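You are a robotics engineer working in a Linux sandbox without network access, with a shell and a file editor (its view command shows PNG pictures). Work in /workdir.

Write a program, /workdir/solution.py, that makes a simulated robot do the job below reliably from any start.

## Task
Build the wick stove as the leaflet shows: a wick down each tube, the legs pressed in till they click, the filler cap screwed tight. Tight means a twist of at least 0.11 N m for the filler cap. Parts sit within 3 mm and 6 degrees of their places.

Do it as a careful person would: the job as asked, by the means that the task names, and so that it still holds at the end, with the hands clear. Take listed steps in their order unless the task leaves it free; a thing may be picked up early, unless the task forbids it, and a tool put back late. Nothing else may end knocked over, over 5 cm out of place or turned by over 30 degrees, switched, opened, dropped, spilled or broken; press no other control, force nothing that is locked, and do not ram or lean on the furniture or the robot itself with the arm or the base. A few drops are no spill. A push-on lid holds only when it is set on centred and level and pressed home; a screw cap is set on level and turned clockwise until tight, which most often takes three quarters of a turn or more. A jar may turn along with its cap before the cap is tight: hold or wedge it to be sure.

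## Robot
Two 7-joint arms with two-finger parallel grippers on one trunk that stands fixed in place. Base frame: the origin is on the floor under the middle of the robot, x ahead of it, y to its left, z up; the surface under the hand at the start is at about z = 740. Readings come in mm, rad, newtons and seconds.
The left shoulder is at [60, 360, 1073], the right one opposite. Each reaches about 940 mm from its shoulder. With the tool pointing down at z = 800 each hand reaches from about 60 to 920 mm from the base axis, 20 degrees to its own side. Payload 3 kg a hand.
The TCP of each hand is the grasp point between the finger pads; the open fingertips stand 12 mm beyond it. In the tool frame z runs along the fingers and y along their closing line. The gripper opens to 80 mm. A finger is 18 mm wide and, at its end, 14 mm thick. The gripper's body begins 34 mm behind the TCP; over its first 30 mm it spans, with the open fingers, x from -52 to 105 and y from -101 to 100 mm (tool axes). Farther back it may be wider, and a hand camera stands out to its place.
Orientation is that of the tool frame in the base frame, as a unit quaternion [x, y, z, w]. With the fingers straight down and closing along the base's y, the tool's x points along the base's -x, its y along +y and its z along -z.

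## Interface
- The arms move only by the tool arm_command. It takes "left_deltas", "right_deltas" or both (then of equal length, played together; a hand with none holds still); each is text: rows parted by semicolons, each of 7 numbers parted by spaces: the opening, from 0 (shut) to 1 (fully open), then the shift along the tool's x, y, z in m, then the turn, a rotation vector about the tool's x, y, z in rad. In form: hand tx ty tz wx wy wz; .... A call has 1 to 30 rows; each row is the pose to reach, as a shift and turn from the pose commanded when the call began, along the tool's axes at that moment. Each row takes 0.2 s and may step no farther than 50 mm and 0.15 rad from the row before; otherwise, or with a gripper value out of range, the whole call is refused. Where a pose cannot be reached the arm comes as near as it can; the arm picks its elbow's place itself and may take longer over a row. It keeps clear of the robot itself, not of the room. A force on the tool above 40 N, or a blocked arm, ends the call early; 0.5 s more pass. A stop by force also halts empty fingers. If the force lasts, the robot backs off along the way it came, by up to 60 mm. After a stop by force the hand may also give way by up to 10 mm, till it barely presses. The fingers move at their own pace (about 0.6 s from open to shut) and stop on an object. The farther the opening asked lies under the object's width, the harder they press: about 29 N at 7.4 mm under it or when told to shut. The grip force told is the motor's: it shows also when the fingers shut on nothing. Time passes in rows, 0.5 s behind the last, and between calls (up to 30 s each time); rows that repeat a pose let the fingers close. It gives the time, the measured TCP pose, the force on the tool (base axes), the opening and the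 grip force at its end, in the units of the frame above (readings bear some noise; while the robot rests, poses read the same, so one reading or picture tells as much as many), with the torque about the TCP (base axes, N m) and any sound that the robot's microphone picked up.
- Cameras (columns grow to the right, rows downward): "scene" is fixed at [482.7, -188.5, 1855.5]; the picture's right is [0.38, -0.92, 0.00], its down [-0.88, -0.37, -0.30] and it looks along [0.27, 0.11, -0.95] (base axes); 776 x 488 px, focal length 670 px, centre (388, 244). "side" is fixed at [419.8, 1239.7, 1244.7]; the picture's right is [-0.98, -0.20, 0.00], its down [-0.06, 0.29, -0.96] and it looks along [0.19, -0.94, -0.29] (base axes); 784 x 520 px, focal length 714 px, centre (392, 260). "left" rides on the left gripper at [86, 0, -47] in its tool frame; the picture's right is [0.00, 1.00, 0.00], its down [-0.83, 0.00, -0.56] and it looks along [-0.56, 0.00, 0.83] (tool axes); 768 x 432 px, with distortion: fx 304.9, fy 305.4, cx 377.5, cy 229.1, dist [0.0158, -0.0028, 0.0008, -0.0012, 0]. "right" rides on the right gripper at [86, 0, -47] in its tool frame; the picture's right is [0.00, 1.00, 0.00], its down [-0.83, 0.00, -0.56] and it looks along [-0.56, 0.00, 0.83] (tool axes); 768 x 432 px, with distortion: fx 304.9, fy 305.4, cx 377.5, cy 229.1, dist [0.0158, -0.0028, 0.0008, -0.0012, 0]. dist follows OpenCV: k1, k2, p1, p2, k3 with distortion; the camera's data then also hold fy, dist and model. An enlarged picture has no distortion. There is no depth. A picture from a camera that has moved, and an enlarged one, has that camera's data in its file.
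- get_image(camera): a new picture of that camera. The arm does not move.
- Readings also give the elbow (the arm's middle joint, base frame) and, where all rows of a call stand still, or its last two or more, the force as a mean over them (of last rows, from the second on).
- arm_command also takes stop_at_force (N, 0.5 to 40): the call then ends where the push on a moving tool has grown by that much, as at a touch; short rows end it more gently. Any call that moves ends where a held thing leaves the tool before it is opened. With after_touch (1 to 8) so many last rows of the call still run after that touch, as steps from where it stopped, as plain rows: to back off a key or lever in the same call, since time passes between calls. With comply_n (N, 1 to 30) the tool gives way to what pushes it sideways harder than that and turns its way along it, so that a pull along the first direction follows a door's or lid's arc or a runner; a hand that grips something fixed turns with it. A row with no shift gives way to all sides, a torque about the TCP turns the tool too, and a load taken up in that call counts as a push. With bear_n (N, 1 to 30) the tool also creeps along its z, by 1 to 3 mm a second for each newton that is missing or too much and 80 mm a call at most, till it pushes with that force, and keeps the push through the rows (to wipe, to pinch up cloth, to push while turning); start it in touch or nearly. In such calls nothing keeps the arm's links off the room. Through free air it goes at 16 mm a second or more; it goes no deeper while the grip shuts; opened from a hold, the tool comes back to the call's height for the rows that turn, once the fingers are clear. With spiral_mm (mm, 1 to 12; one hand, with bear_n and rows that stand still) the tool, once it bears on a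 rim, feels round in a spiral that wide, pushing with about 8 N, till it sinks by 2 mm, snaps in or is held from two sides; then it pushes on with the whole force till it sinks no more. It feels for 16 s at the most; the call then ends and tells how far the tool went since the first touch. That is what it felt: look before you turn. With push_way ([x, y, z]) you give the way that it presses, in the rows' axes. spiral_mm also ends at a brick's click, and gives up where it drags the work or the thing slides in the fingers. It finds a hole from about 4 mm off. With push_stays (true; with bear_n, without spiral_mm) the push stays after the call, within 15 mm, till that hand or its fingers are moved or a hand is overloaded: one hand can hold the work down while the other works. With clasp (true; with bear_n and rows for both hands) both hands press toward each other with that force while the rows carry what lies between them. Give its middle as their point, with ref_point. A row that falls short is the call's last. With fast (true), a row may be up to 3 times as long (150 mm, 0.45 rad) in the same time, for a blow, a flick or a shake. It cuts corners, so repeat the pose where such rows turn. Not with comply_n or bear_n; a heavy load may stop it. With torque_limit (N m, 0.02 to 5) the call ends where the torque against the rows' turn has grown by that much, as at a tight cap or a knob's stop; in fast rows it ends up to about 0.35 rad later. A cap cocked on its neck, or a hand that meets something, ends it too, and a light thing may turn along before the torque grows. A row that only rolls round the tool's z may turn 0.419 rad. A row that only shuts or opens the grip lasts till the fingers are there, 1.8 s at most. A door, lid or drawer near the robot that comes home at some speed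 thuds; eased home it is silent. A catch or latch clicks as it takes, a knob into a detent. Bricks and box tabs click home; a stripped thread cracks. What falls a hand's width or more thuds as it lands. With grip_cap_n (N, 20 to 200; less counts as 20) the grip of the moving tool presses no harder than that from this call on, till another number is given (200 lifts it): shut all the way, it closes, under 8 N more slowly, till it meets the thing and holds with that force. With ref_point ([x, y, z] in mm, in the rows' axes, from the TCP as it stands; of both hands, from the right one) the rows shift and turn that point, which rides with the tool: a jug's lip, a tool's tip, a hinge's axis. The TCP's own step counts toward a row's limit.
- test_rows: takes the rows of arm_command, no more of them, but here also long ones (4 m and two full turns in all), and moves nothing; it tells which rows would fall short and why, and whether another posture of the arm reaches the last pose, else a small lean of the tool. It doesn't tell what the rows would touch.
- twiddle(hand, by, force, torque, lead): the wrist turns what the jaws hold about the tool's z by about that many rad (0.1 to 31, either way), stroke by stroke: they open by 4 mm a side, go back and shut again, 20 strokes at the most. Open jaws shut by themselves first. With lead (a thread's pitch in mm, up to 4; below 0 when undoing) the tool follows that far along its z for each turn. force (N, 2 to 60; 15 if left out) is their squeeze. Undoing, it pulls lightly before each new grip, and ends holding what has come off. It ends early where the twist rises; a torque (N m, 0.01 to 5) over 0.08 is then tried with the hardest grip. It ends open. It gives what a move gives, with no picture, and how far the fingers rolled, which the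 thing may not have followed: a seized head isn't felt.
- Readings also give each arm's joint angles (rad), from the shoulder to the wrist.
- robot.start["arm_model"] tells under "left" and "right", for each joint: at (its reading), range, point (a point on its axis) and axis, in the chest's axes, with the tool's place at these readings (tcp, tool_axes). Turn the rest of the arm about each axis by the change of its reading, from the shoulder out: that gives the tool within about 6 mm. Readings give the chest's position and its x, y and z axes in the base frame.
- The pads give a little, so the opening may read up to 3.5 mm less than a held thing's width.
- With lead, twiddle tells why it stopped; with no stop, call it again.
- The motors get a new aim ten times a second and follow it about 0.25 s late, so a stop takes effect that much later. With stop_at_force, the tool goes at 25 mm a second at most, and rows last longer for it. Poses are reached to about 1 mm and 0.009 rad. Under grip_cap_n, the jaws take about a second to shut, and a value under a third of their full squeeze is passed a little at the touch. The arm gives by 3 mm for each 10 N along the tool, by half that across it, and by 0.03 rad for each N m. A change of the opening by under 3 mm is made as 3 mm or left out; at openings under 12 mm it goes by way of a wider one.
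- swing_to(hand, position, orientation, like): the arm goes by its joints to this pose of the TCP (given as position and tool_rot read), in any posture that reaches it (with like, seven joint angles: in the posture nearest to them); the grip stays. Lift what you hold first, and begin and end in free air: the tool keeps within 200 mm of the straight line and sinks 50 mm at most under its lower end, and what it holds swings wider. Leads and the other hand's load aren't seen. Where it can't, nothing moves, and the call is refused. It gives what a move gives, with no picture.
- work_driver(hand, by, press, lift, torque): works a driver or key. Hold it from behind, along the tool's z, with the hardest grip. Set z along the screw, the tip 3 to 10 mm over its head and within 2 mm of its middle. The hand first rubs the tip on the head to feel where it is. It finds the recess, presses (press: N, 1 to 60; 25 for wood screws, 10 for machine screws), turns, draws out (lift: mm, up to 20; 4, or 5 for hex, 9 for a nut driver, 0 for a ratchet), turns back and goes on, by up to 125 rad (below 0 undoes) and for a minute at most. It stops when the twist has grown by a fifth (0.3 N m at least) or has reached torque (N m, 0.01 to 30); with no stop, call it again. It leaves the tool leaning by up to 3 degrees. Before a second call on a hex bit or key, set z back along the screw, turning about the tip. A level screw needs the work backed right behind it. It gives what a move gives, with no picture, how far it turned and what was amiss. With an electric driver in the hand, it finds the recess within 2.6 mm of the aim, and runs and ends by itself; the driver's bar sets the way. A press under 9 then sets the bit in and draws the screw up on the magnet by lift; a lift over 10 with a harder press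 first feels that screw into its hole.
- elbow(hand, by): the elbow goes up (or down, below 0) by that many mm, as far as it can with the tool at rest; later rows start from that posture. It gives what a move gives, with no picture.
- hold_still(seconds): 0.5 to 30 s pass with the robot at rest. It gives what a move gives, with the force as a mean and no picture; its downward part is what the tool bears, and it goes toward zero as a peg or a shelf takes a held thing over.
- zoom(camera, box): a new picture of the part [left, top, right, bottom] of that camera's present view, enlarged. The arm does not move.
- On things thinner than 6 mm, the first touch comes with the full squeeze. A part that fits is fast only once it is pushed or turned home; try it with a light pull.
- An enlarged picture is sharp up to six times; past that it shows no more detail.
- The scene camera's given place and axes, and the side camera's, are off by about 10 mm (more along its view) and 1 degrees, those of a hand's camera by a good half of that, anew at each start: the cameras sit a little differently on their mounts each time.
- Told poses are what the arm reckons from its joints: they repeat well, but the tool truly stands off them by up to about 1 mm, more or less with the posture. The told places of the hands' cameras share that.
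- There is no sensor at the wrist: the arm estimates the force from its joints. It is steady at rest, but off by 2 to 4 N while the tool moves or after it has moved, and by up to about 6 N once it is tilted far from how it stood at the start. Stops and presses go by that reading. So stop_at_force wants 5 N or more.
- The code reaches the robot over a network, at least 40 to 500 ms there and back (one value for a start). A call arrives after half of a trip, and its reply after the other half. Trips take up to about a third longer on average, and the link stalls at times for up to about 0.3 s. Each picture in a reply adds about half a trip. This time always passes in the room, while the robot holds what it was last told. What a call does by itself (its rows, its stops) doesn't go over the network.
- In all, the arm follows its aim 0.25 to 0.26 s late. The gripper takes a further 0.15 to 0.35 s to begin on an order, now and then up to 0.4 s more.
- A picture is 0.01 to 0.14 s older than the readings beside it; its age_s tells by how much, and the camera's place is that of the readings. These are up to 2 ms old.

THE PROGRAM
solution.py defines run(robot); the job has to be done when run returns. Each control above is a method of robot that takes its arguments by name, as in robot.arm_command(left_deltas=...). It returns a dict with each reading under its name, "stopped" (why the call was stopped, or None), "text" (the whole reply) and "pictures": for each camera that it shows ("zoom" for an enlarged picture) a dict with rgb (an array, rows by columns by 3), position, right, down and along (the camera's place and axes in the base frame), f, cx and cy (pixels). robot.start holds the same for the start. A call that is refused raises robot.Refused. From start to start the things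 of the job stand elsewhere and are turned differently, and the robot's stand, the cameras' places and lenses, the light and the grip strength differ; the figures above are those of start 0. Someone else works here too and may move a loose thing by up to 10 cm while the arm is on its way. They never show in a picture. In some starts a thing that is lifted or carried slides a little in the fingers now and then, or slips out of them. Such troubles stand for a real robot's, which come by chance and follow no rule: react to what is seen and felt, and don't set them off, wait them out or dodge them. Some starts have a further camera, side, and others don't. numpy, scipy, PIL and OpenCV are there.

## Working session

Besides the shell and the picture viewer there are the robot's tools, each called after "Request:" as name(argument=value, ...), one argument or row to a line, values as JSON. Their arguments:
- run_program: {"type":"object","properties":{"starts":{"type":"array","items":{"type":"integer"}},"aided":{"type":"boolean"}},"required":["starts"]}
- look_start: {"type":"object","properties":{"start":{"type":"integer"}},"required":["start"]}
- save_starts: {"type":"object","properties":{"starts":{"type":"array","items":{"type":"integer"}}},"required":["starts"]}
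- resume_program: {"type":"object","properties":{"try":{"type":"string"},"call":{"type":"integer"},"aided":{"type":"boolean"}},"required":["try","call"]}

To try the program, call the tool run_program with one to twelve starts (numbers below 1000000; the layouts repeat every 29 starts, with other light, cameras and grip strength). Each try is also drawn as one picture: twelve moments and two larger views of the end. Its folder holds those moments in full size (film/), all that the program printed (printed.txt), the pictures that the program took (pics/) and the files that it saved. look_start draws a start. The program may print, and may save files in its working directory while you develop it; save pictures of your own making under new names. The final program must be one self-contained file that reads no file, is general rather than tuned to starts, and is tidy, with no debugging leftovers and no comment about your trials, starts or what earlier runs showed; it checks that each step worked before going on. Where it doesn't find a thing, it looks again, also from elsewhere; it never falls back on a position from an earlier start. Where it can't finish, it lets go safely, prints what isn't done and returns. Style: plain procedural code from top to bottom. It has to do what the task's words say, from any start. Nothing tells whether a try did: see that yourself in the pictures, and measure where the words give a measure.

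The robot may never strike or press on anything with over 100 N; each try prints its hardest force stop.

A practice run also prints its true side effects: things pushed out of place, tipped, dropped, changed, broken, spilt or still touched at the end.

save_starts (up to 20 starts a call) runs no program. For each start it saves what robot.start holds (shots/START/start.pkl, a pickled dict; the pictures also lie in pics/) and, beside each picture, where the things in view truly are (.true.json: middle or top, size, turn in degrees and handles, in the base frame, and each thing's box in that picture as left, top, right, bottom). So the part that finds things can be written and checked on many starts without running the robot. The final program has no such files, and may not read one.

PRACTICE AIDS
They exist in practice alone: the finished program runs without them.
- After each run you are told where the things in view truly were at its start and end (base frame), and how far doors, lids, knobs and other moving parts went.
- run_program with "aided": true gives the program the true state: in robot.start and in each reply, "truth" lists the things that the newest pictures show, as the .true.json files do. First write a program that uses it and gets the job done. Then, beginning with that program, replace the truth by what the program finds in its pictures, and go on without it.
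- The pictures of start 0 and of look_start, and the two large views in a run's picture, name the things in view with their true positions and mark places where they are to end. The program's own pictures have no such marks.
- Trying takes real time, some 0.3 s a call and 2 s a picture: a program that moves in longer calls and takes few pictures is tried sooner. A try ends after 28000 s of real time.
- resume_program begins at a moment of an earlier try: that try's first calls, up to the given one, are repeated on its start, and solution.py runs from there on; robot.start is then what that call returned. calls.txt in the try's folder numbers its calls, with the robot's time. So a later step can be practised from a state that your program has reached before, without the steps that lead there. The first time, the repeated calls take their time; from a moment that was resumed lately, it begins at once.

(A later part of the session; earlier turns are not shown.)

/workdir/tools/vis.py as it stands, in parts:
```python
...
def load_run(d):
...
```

```bash
cd /workdir && cat tools/vis.py tools/mont.py && cat tmp/fit1.py && ls runs/011_start1 runs/011_start1/pics
```

```text
import json,glob,os,numpy as np,cv2
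from scipy.spatial.transform import Rotation as Rot
from scipy.ndimage import map_coordinates,gaussian_filter
from scipy.optimize import least_squares
def load_run(d):
    log=json.load(open(d+'/log.json'))
    fs=[f for f in sorted(glob.glob(d+'/pics/*.png')) if not os.path.basename(f).startswith('000')]
    fs=fs[len(fs)-len(log):]
    out={}
    for f,l in zip(fs,log):
        c=json.load(open(f[:-4]+'.json')); c['rgb']=cv2.imread(f)[:,:,::-1].copy()
        c['A']=np.array([c['right'],c['down'],c['along']]); c['position']=np.array(c['position'])
        h=l['cam']; c['cam']=h; c['log']=l
        if h in('left','right'):
            c['p']=np.array(l[h+'_position']); c['R']=Rot.from_quat(l[h+'_tool_rot']).as_matrix()
        else: c['R']=np.eye(3)
        out[int(os.path.basename(f).split('_')[0])]=c
    return out
def camera(c,m):
    R=c['R']; return c['position']+R@m[:3], c['A']@Rot.from_rotvec(R@m[3:]/1000).as_matrix().T
def proj(c,m,P):
    o,A=camera(c,m); q=(np.asarray(P)-o)@A.T
    return q[...,:2]/q[...,2:]*c['f']+[c['cx'],c['cy']]
def back(c,m,uv,z):
    o,A=camera(c,m); uv=np.asarray(uv,float)
    d=np.concatenate([(uv-[c['cx'],c['cy']])/c['f'],np.ones(uv.shape[:-1]+(1,))],-1)@A
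    return o+d*((z-o[2])/d[...,2:])
def circle(c,r,n=24,a0=0):
    a=np.arange(n)*2*np.pi/n+a0; N=np.stack([np.cos(a),np.sin(a),0*a],1)
    return np.array(c)+r*N,N
def draw(c,m,P,img=None,col=(255,0,0),s=1):
    if img is None: img=cv2.resize(c['rgb'],None,fx=s,fy=s,interpolation=cv2.INTER_CUBIC)
    for u,v in (proj(c,m,P)+.5)*s-.5:
        if 0<=u<img.shape[1]-1 and 0<=v<img.shape[0]-1: img[int(round(v)),int(round(u))]=col
    return img
import sys
from PIL import Image
def mont(files,out,cols=2,scale=1.0):
    ims=[Image.open(f).convert('RGB') for f in files]
    ims=[i.resize((int(i.width*scale),int(i.height*scale)),Image.LANCZOS) for i in ims]
    w=max(i.width for i in ims);h=max(i.height for i in ims)
    rows=(len(ims)+cols-1)//cols
    M=Image.new('RGB',(w*cols,h*rows))
    for k,i in enumerate(ims): M.paste(i,((k%cols)*w,(k//cols)*h))
    M.save(out)
if __name__=='__main__':
    mont(sys.argv[4:],sys.argv[1],int(sys.argv[2]),float(sys.argv[3]))
import sys; sys.path.insert(0,'tools')
from vis import *
V=load_run('runs/003_start0')
ids=[5,8,19,26]
# hand-read hole centres for a first guess
off={5:(0,0),8:(768,0),19:(0,870),26:(768,870)}
H={5:[(389,144),(447,181),(444,250),(380,283),(320,243),(327,174)],8:[(1160,85),(1269,149),(1269,275),(1146,340),(1030,263),(1045,137)],19:[(393,1014),(454,1052),(443,1111),(383,1135),(326,1106),(323,1046)],26:[(1163,1021),(1243,1054),(1228,1103),(1151,1121),(1079,1099),(1074,1049)]}
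names='mx my mz ma mb mc x y yaw rh zf rc ri zi Ro Ri rb zb rs zs rso rsi zsi rn zn rnd rsc'.split()
x0=dict(zip(names,[0,0,0,0,0,0,806,-32,np.radians(-1),39,836,6.7,4.5,834,62,59,21,844,92,808,11,5.7,806,100,822,8.5,8]))
def holes(p): 
    a=p['yaw']+np.pi/6+np.arange(6)*np.pi/3
    return np.stack([p['x']+p['rh']*np.cos(a),p['y']+p['rh']*np.sin(a),0*a+p['zf']],1)
M=lambda p:np.array([p[k] for k in names[:6]])
obs={}
for i in ids:
    u=np.array(H[i])-off[i]; pr=proj(V[i],np.zeros(6),holes(x0)); pr+=u.mean(0)-pr.mean(0)
    obs[i]=u[[np.argmin(np.linalg.norm(u-q,axis=1)) for q in pr]]
def solve(p,free,res,**k):
    f=lambda v:res({**p,**dict(zip(free,v))})
    s=least_squares(f,[p[k] for k in free],x_scale='jac',**k)
    return {**p,**dict(zip(free,s.x))},s
p,s=solve(x0,names[:11],lambda p:np.concatenate([(proj(V[i],M(p),holes(p))-obs[i]).ravel() for i in ids]+[M(p)/[5,5,5,10,10,10]*.5]))
print({k:round(float(v),2) for k,v in p.items()},np.std(s.fun))
def model(p):
    out=[]
    for h in holes(p):
        out.append(('rc',circle(h,p['rc']),0)); out.append(('ri',circle([*h[:2],p['zi']],p['ri']),1))
    c=np.array([p['x'],p['y'],0])
    out.append(('Ro',circle(c+[0,0,p['zr']],p['Ro'],120),0)); out.append(('Ri',circle(c+[0,0,p['zr']],p['Ri'],120),0))
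    out.append(('rb',circle(c+[0,0,p['zb']],p['rb'],48),0))
    for k in (1,3,5):
        a=p['yaw']+k*np.pi/3; s=c+p['rs']*np.array([np.cos(a),np.sin(a),0])
        out.append(('rso',circle(s+[0,0,p['zs']],p['rso']),0)); out.append(('rsc',circle(s+[0,0,p['zs']],p['rsc']),0)); out.append(('rsi',circle(s+[0,0,p['zsi']],p['rsi']),1))
    a=p['yaw']; out.append(('rnd',circle(c+p['rn']*np.array([np.cos(a),np.sin(a),0])+[0,0,p['zn']],p['rnd']),1))
    return out
p['zr']=p['zf']+8;p['zi']=p['zf']-2;p['zb']=p['zf']+8
# sockets, neck by triangulation
for nm,pts in dict(s1={5:(237,209),8:(884,210),19:(535,1064),26:(1355,1034)},s2={5:(455,359),19:(302,912)},s3={5:(462,104),8:(1288,27)},neck={5:(316,81),19:(446,1174)}).items():
    s=least_squares(lambda X:np.concatenate([proj(V[i],M(p),X)-(np.array(u)-off[i]) for i,u in pts.items()]),[800,0,800.])
    d=s.x[:2]-[p['x'],p['y']]; print(nm,s.x,np.hypot(*d),np.degrees(np.arctan2(d[1],d[0])-p['yaw']))
    if nm=='s1': p['zs']=s.x[2];p['zsi']=s.x[2]-2;p['rs']=np.hypot(*d)
    if nm=='neck': p['zn']=s.x[2];p['rn']=np.hypot(*d)
for it,w in enumerate([4,3,2.5,2,2,1.5]):
    m=model(p); P=np.concatenate([e[1][0] for e in m]); N=np.concatenate([e[1][1] for e in m]); pol=np.concatenate([[e[2]]*len(e[1][0]) for e in m])
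    T=np.cross([0,0,1.],N); E={}
    for i in ids:
        c=V[i]; g=np.log(gaussian_filter(c['rgb'].astype(float).mean(2),0.7)+20)
        u=proj(c,M(p),P); t=proj(c,M(p),P+T*.01)-u; n=np.stack([t[:,1],-t[:,0]],1); n/=np.linalg.norm(n,axis=1)[:,None]
        n*=np.sign((n*(proj(c,M(p),P+N*.01)-u)).sum(1))[:,None]
        g=gaussian_filter(c['rgb'].astype(float).mean(2),0.7)
        d=np.arange(-w,w+.01,.1); Q=u[:,None]+n[:,None]*d[None,:,None]
        pr=map_coordinates(g,[Q[...,1],Q[...,0]],order=3,mode='nearest'); G=np.gradient(pr,axis=1)*10
        G=np.where(pol[:,None]==0,abs(G),G*pol[:,None]); j=G.argmax(1)
        ok=(j>0)&(j<len(d)-1)&(G.max(1)>4)
        E[i]=(ok,u+n*d[j][:,None],n)
    def res(p):
        P=np.concatenate([e[1][0] for e in model(p)])
        return np.concatenate([((proj(V[i],M(p),P)-E[i][1])*E[i][2]).sum(1)[E[i][0]] for i in ids]+[M(p)/[5,5,5,10,10,10]*.5])
    p,s=solve(p,names+['zr'],res,loss='cauchy',f_scale=.5)
print({k:round(float(v),2) for k,v in p.items()},np.median(abs(s.fun)),np.degrees(p['yaw']))
P=np.concatenate([e[1][0] for e in model(p)])
ims=[draw(V[i],M(p),P,s=2)[:,330:1230] for i in (8,19)]
cv2.imwrite('tmp/a.png',np.hstack(ims)[:,:,::-1])
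runs/011_start1:
calls.txt
film
film.png
log.json
pics
printed.txt
solution.py

runs/011_start1/pics:
000_left.json
000_left.png
000_right.json
000_right.png
000_scene.json
000_scene.png
000_side.json
000_side.png
006_zoom.json
006_zoom.png
008_zoom.json
008_zoom.png
011_zoom.json
011_zoom.png
013_zoom.json
013_zoom.png
016_zoom.json
016_zoom.png
022_zoom.json
022_zoom.png
027_zoom.json
027_zoom.png
032_zoom.json
032_zoom.png
037_zoom.json
037_zoom.png
042_zoom.json
042_zoom.png
044_zoom.json
044_zoom.png
046_zoom.json
046_zoom.png
049_zoom.json
049_zoom.png
051_zoom.json
051_zoom.png
057_zoom.json
057_zoom.png
062_zoom.json
062_zoom.png
```

View /workdir/start0/pics/000_scene.png

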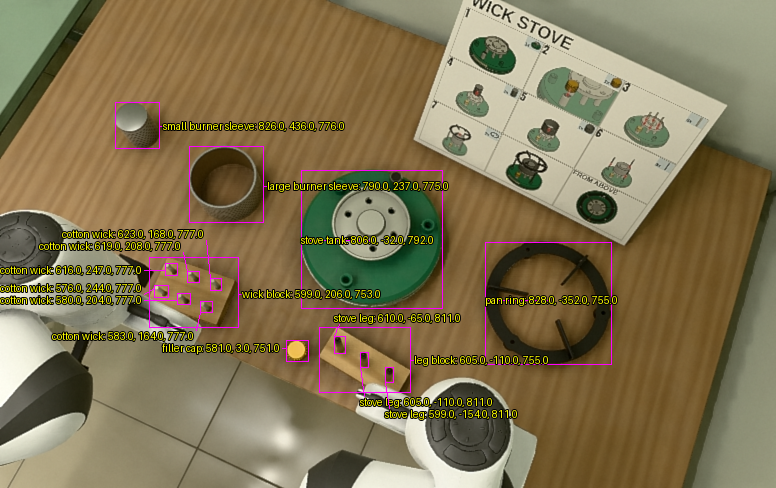

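```bash
cd /workdir && cat > tmp/show_tags.py <<'E'
import sys; sys.path.insert(0,'tools')
from vis import *
def collect(tag,cam=None,starts=(1,2,3,4,5,6,7,8,9,11,13,14)):
    out=[]
    for s in starts:
        for k,c in load_run('runs/011_start%d'%s).items():
            if c['log']['tag']==tag and (cam is None or c['cam']==cam): c['start']=s; out.append(c)
    return out
def sheet(ims,cols,out,scale=1):
    ims=[cv2.resize(i,None,fx=scale,fy=scale,interpolation=cv2.INTER_AREA) for i in ims]
    h=max(i.shape[0] for i in ims);w=max(i.shape[1] for i in ims)
    M=np.zeros(((len(ims)+cols-1)//cols*h,cols*w,3),np.uint8)
    for k,i in enumerate(ims): M[k//cols*h:k//cols*h+i.shape[0],k%cols*w:k%cols*w+i.shape[1]]=i
    cv2.imwrite(out,M[:,:,::-1])
if __name__=='__main__':
    cs=collect(sys.argv[1],sys.argv[2] if sys.argv[2]!='-' else None)
    print([(c['start'],c['rgb'].shape,round(c['f'])) for c in cs])
    sheet([c['rgb'] for c in cs],int(sys.argv[3]),sys.argv[5],float(sys.argv[4]))
E
python tmp/show_tags.py survey left 3 0.75 tmp/a.png; python tmp/show_tags.py survey right 3 0.75 tmp/b.png
```

```text
[(1, (435, 768, 3), 310), (2, (435, 768, 3), 310), (3, (435, 768, 3), 310), (4, (435, 768, 3), 310), (5, (435, 768, 3), 310), (6, (435, 768, 3), 310), (7, (435, 768, 3), 310), (8, (435, 768, 3), 310), (9, (435, 768, 3), 310), (11, (435, 768, 3), 310), (13, (435, 768, 3), 310), (14, (435, 768, 3), 310)]
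[(1, (435, 768, 3), 310), (2, (435, 768, 3), 310), (3, (435, 768, 3), 310), (4, (435, 768, 3), 310), (5, (435, 768, 3), 310), (6, (435, 768, 3), 310), (7, (435, 768, 3), 310), (8, (435, 768, 3), 310), (9, (435, 768, 3), 310), (11, (435, 768, 3), 310), (13, (435, 768, 3), 310), (14, (435, 768, 3), 310)]
```

View /workdir/tmp/a.png

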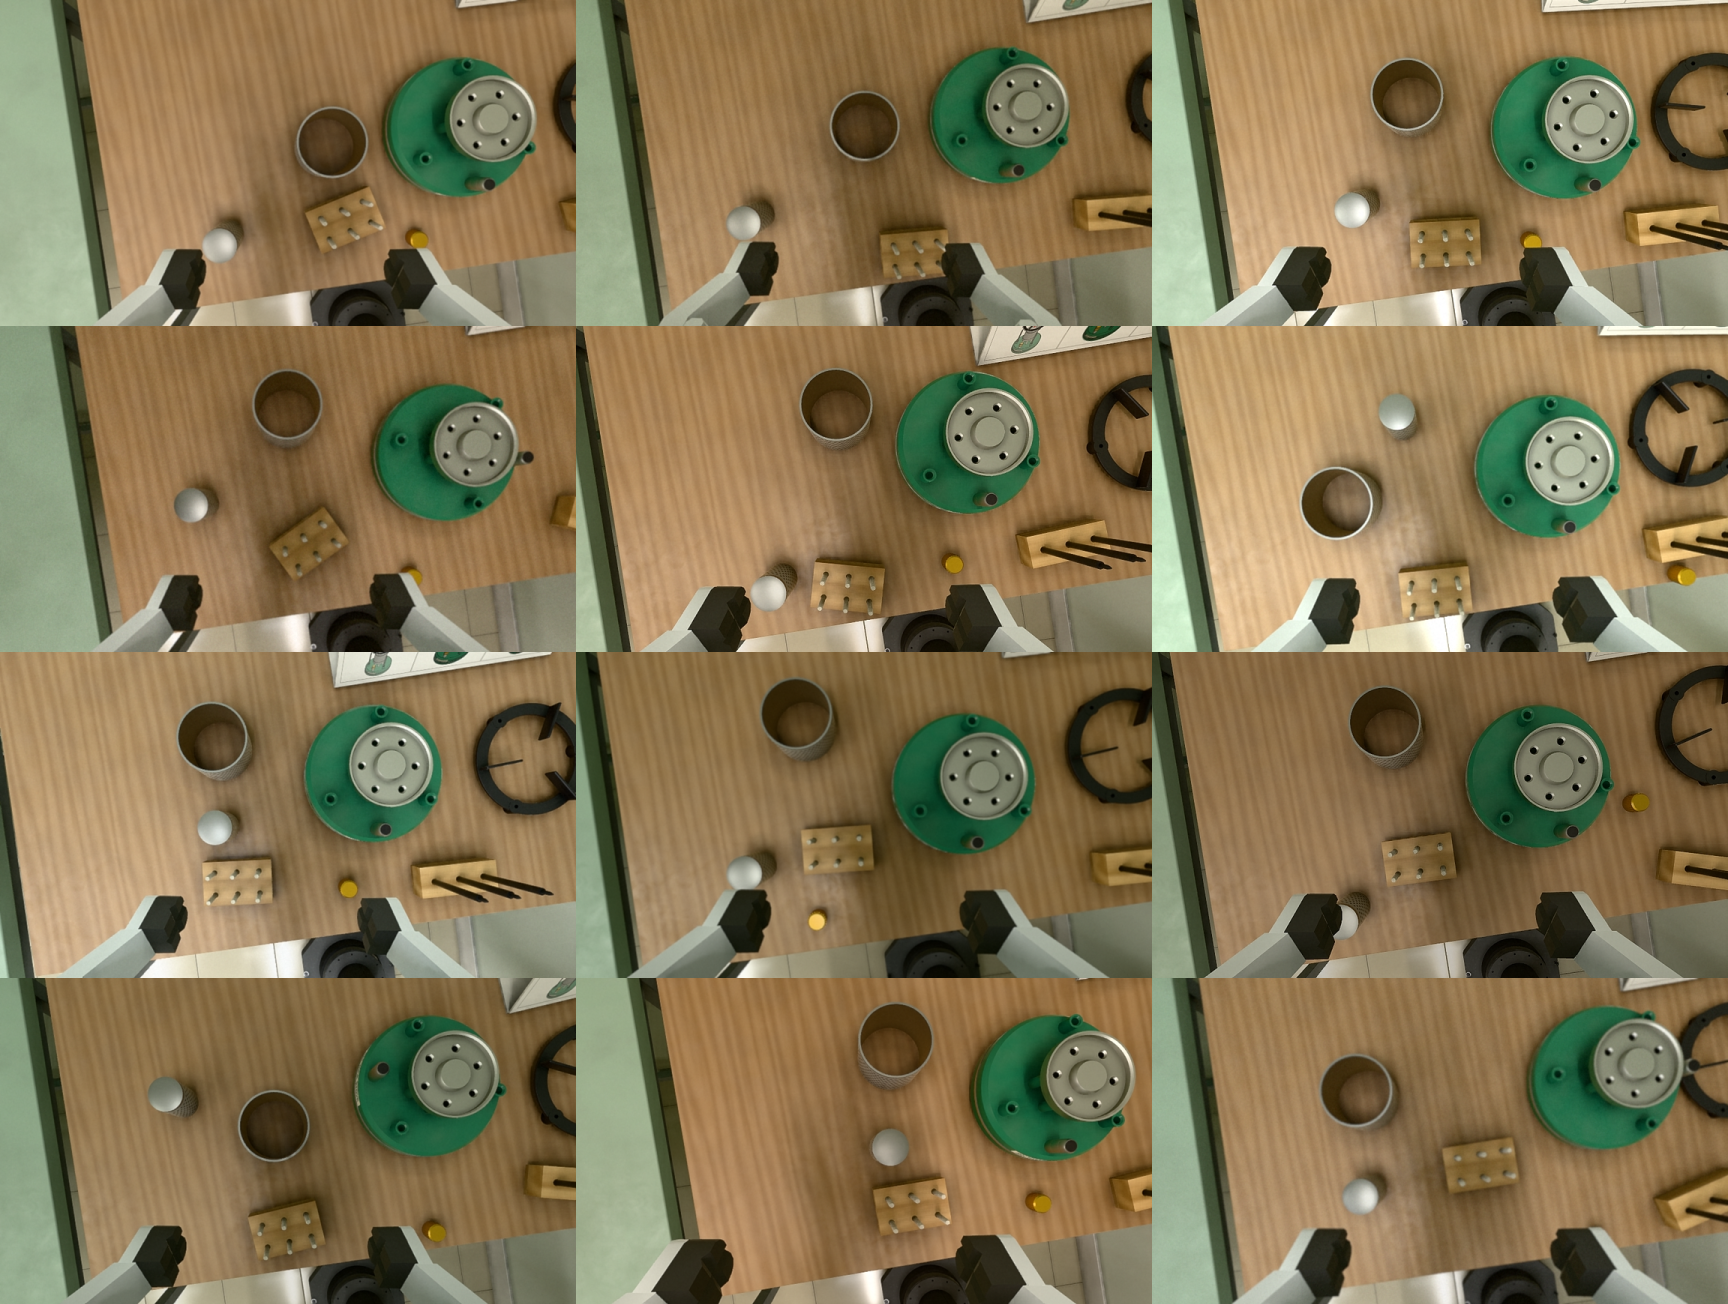

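View /workdir/tmp/b.png

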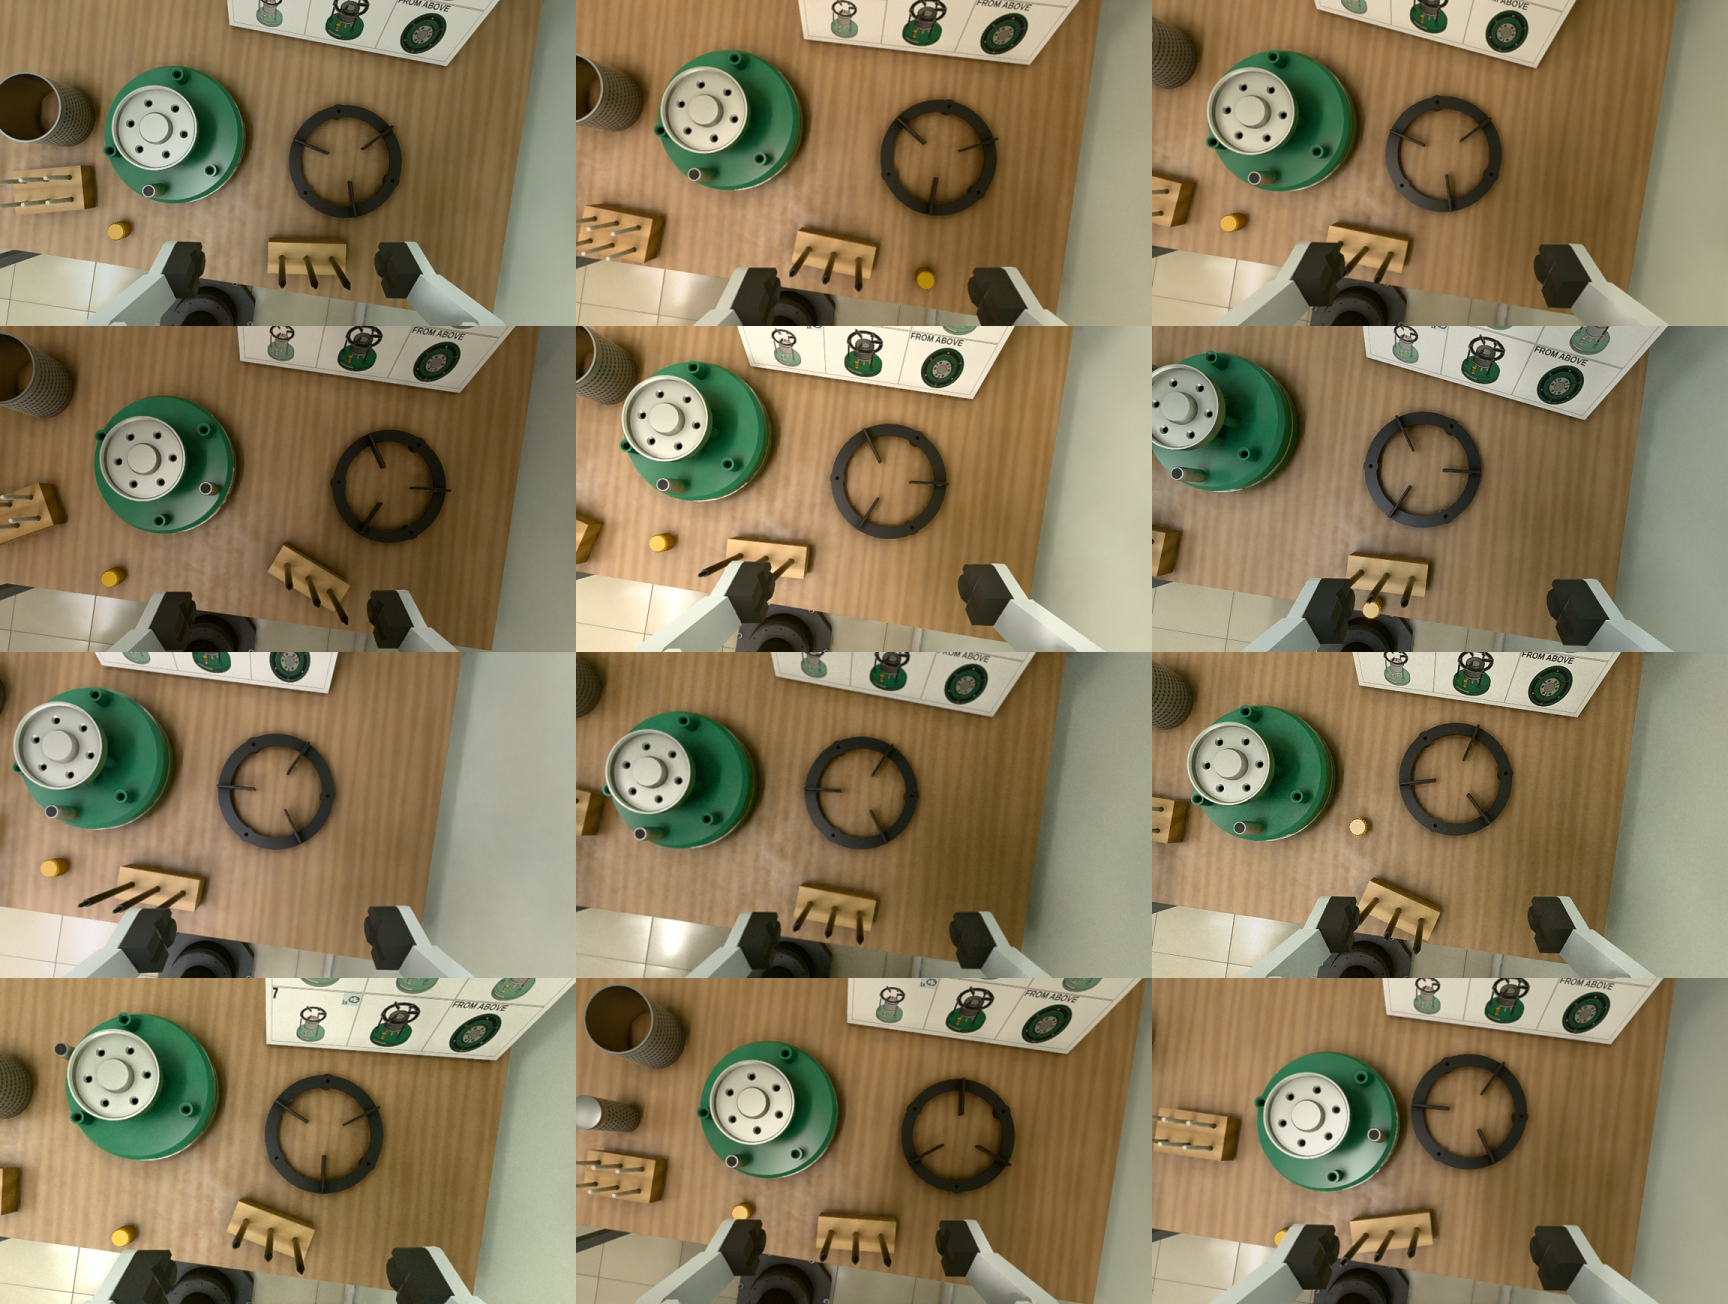

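```bash
cd /workdir && cat > tmp/s2.py <<'E'
import sys; sys.path.insert(0,'tmp')
from show_tags import *
def sq(i,n=216):
    h,w=i.shape[:2]; m=min(h,w); i=i[(h-m)//2:(h+m)//2,(w-m)//2:(w+m)//2]; return cv2.resize(i,(n,n),interpolation=cv2.INTER_AREA)
ims=[]
for t in sys.argv[2:]:
    cs=collect(t); print(t,[(c['start'],c['rgb'].shape[:2],round(c['f'])) for c in cs][:4])
    ims+=[sq(c['rgb'],280) for c in cs]
sheet(ims,6,sys.argv[1])
E
python tmp/s2.py tmp/a.png 'wick block' 'leg block'; python tmp/s2.py tmp/b.png 'small burner sleeve' 'large burner sleeve'; python tmp/s2.py tmp/c.png 'filler cap' 'pan ring'
```

```text
wick block [(1, (435, 768), 494), (2, (435, 768), 496), (3, (435, 768), 491), (4, (435, 768), 494)]
leg block [(1, (435, 768), 532), (2, (435, 768), 528), (3, (435, 768), 532), (4, (435, 768), 530)]
small burner sleeve [(1, (435, 768), 701), (2, (435, 768), 702), (3, (435, 768), 709), (4, (435, 768), 701)]
large burner sleeve [(1, (435, 768), 499), (2, (435, 768), 499), (3, (435, 768), 499), (4, (435, 768), 497)]
filler cap [(1, (435, 768), 1128), (2, (435, 768), 1127), (3, (435, 768), 1118), (4, (435, 768), 1118)]
pan ring [(1, (435, 768), 382), (2, (435, 768), 384), (3, (435, 768), 382), (4, (435, 768), 384)]
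```

View /workdir/tmp/a.png

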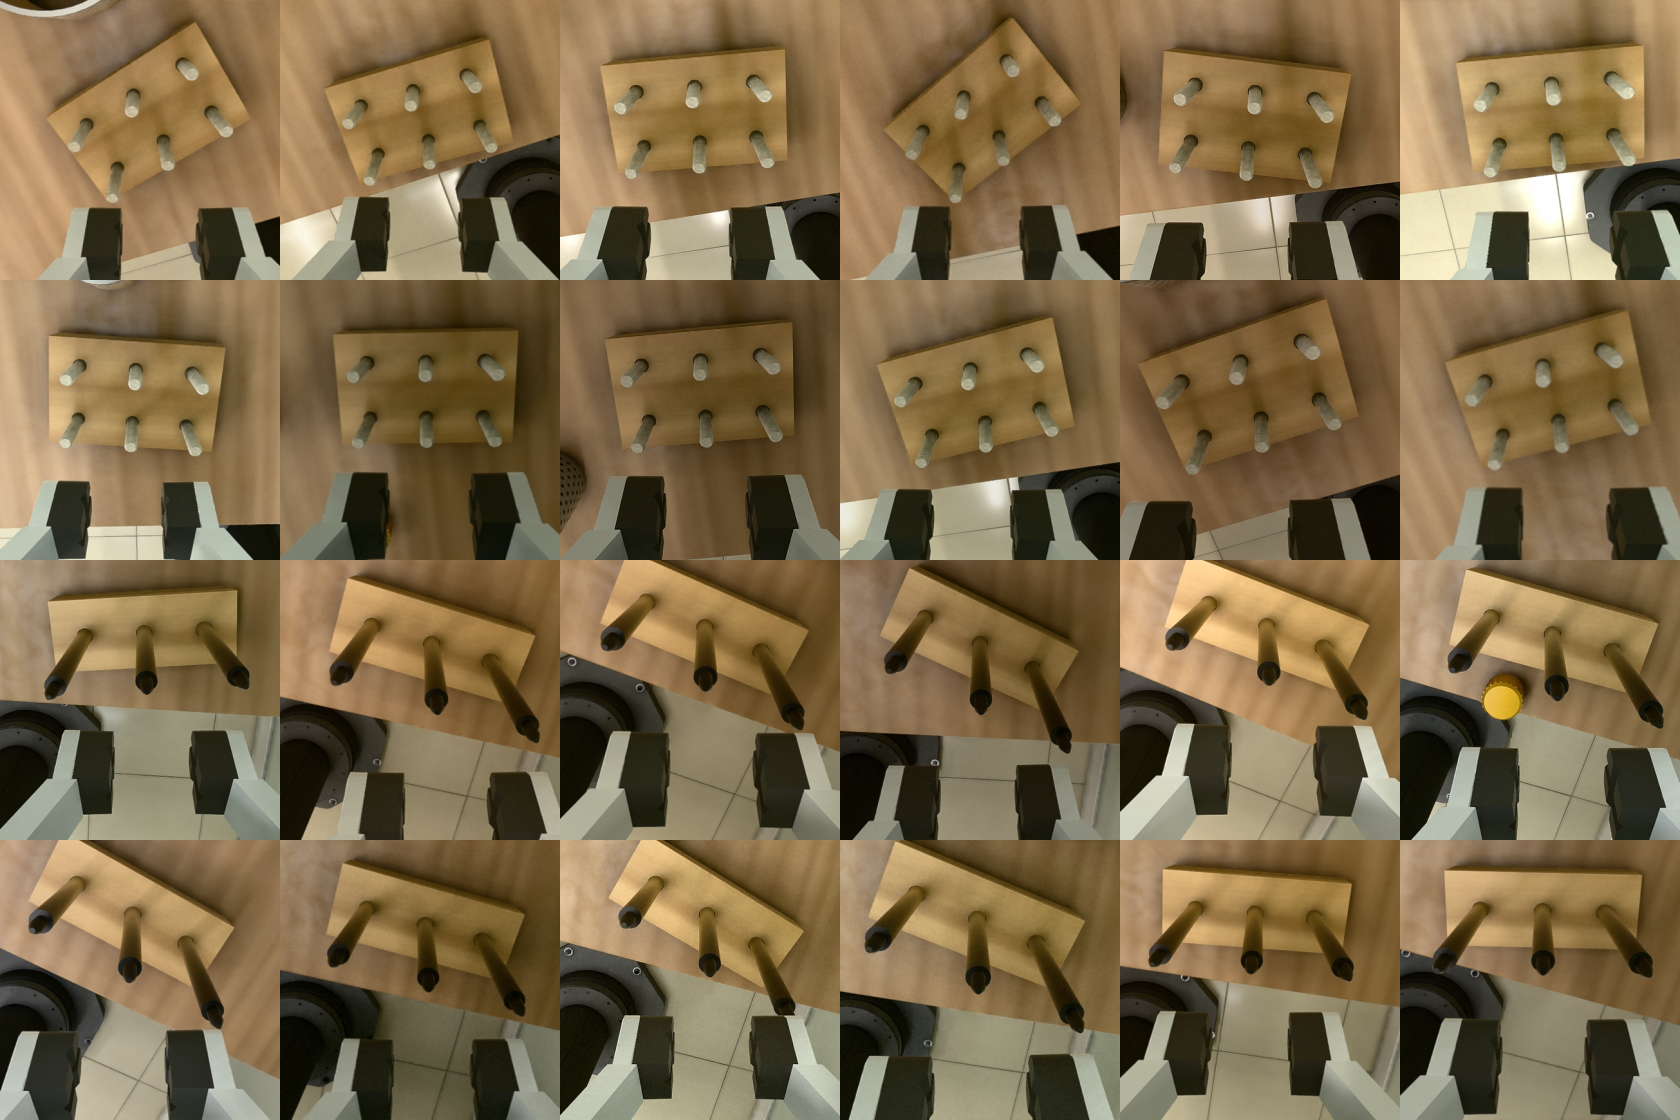

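View /workdir/tmp/b.png

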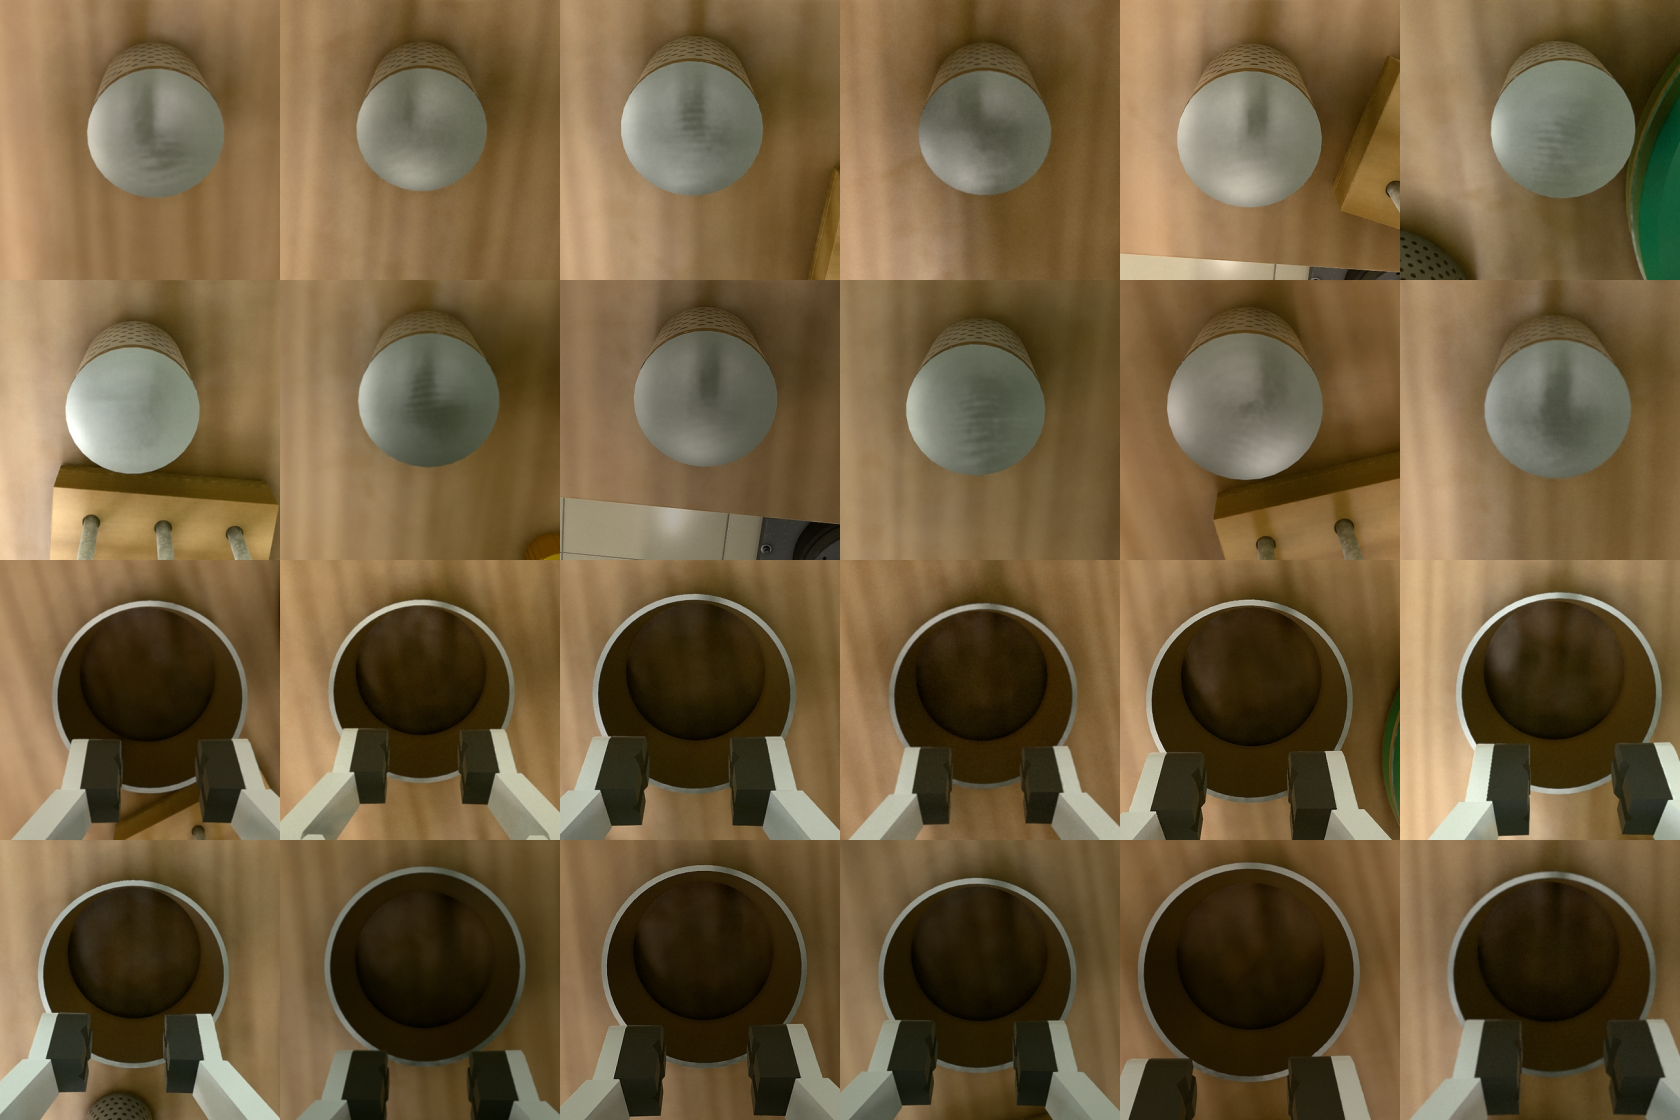

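View /workdir/tmp/c.png

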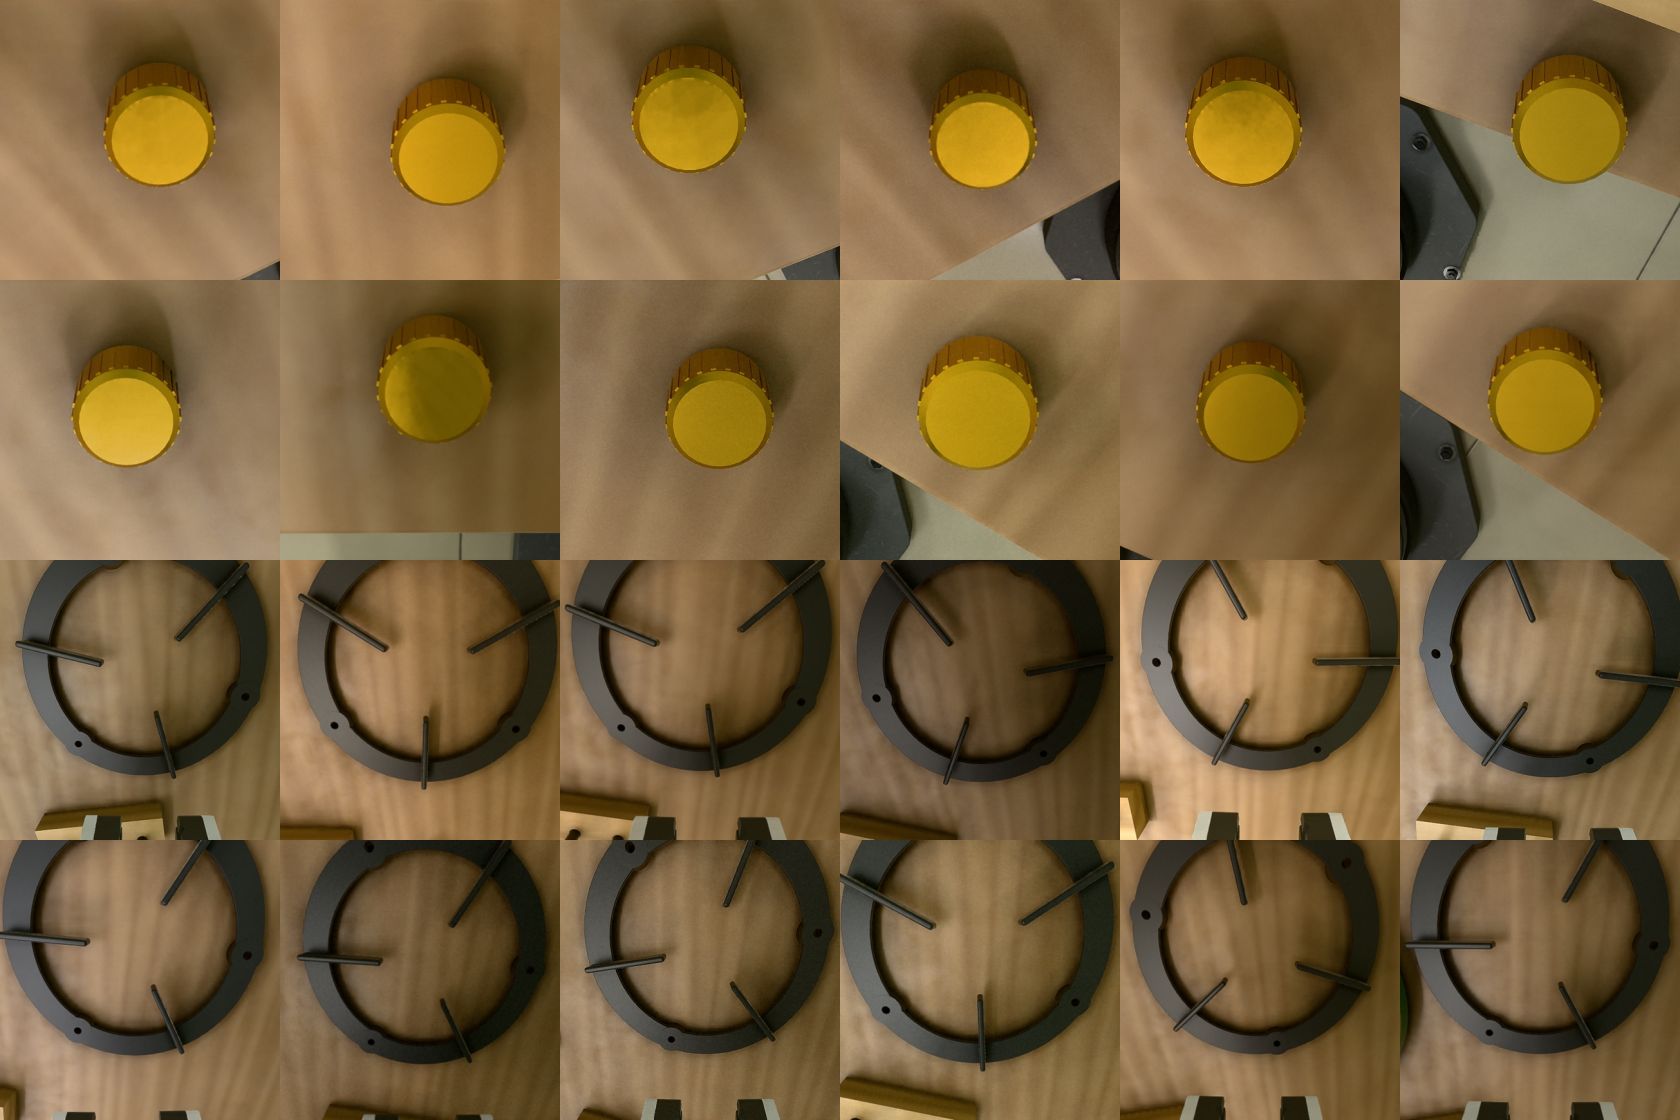

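```bash
cd /workdir && python - <<'E'
import json
l=json.load(open('runs/011_start1/log.json'))
print(l[0]['truth'][:3]); print({t['name']:t['size'] for t in l[0]['truth']+l[9]['truth']})
print(json.load(open('runs/011_start1/pics/006_zoom.json')))
print(json.load(open('runs/011_start1/pics/000_left.json')))
print(json.load(open('runs/011_start2/pics/000_left.json')))
print(json.load(open('runs/011_start2/pics/000_right.json')))
import pickle
s=pickle.load(open('shots/1/start.pkl','rb'))
print(s.keys()); print({k:v for k,v in s['pictures']['left'].items() if k!='rgb'})
print([ (j['range']) for j in s['arm_model']['left']['joints']] if 'joints' in s['arm_model']['left'] else s['arm_model']['left'])
E
python tmp/s2.py tmp/a.png cal1 
```

```text
[{'name': 'stove tank', 'centre': [793.0, -55.0, 792.0], 'size': [238.0, 238.0, 104.0], 'yaw': -92.0, 'tilt': 0, 'foot_top_z': [740.0, 844.0]}, {'name': 'cotton wick', 'centre': [631.0, 194.0, 777.0], 'size': [8.0, 8.0, 63.0], 'yaw': -76.0, 'tilt': 0, 'foot_top_z': [746.0, 809.0]}, {'name': 'cotton wick', 'centre': [669.0, 204.0, 777.0], 'size': [8.0, 8.0, 63.0], 'yaw': -76.0, 'tilt': 0, 'foot_top_z': [746.0, 809.0]}]
{'stove tank': [238.0, 238.0, 104.0], 'cotton wick': [8.0, 8.0, 63.0], 'small burner sleeve': [56.0, 56.0, 72.0], 'large burner sleeve': [114.0, 114.0, 70.0], 'pan ring': [212.0, 213.0, 31.0], 'filler cap': [32.0, 32.0, 22.0], 'stove leg': [11.0, 11.0, 131.0], 'leg block': [140.0, 56.0, 30.0], 'wick block': [124.0, 80.0, 26.0]}
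{'position': [760.3, 253.2, 1176.8], 'right': [-0.1468, -0.9892, 0.0003], 'down': [-0.9891, 0.1468, 0.0046], 'along': [-0.0046, 0.0004, -1.0], 'f': 309.8, 'cx': 375.9, 'cy': 230.9, 'age_s': 0.079}
{'position': [514.9, 198.4, 1133.8], 'right': [0.0007, 1.0, -0.0004], 'down': [0.8269, -0.0003, 0.5623], 'along': [0.5623, -0.0007, -0.8269], 'f': 304.9, 'cx': 377.5, 'cy': 229.1, 'fy': 305.4, 'dist': [0.0158, -0.0028, 0.0008, -0.0012, 0], 'model': 'radial', 'age_s': 0.102}
{'position': [488.0, 252.7, 1118.0], 'right': [-0.0008, 1.0, -0.0005], 'down': [0.8272, 0.001, 0.562], 'along': [0.562, 0.0001, -0.8272], 'f': 304.9, 'cx': 377.5, 'cy': 229.1, 'fy': 305.4, 'dist': [0.0158, -0.0028, 0.0008, -0.0012, 0], 'model': 'radial', 'age_s': 0.041}
{'position': [452.9, -300.5, 1121.9], 'right': [-0.0013, 1.0, -0.001], 'down': [0.8272, 0.0016, 0.5618], 'along': [0.5618, -0.0001, -0.8272], 'f': 304.9, 'cx': 377.5, 'cy': 229.1, 'fy': 305.4, 'dist': [0.0158, -0.0028, 0.0008, -0.0012, 0], 'model': 'radial', 'age_s': 0.048}
dict_keys(['stopped', 'text', 't', 'left_position', 'left_tool_rot', 'left_ft_force', 'left_moment', 'left_width', 'left_grasp_force', 'left_joint angles', 'left_elbow', 'right_position', 'right_tool_rot', 'right_ft_force', 'right_moment', 'right_width', 'right_grasp_force', 'right_joint angles', 'right_elbow', 'chest position', 'chest axes', 'pictures', 'arm_model'])
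{'position': array([ 514.9,  198.4, 1133.8]), 'right': array([ 7.e-04,  1.e+00, -4.e-04]), 'down': array([ 8.269e-01, -3.000e-04,  5.623e-01]), 'along': array([ 5.623e-01, -7.000e-04, -8.269e-01]), 'f': 304.9, 'cx': 377.5, 'cy': 229.1, 'fy': 305.4, 'dist': array([ 0.0158, -0.0028,  0.0008, -0.0012,  0.    ]), 'model': 'radial', 'age_s': 0.102}
{'at': [0.20874, 0.037, 0.08186, 1.98182, -0.00349, 1.12312, 0.29252], 'range': [[-2.86234, 2.86234], [-1.72788, 1.72788], [-2.86234, 2.86234], [0.10472, 3.03687], [-2.86234, 2.86234], [-0.57596, 3.12414], [-3.64774, 2.07694]], 'point': [[60.0, 360.0, 0.0], [60.0, 360.0, 0.0], [71.4, 357.6, 315.8], [150.4, 334.0, 312.7], [516.2, 224.3, 220.9], [516.2, 224.3, 220.9], [600.4, 199.0, 113.8]], 'axis': [[0.0, 0.0, -1.0], [0.2072, 0.9783, 0.0], [-0.0361, 0.0076, -0.9993], [0.2865, 0.9581, -0.003], [-0.8632, 0.2595, 0.433], [0.2879, 0.9577, 0.0001], [0.0001, -0.0001, 1.0]], 'slides': [False, False, False, False, False, False, False], 'tcp': [600.4, 199.0, 13.8], 'tool_axes': [[-1.0, -0.0004, 0.0001], [-0.0004, 1.0, 0.0001], [-0.0001, 0.0001, -1.0]]}
cal1 [(1, (435, 768), 337), (1, (435, 768), 337), (2, (435, 768), 336), (2, (435, 768), 338)]
```

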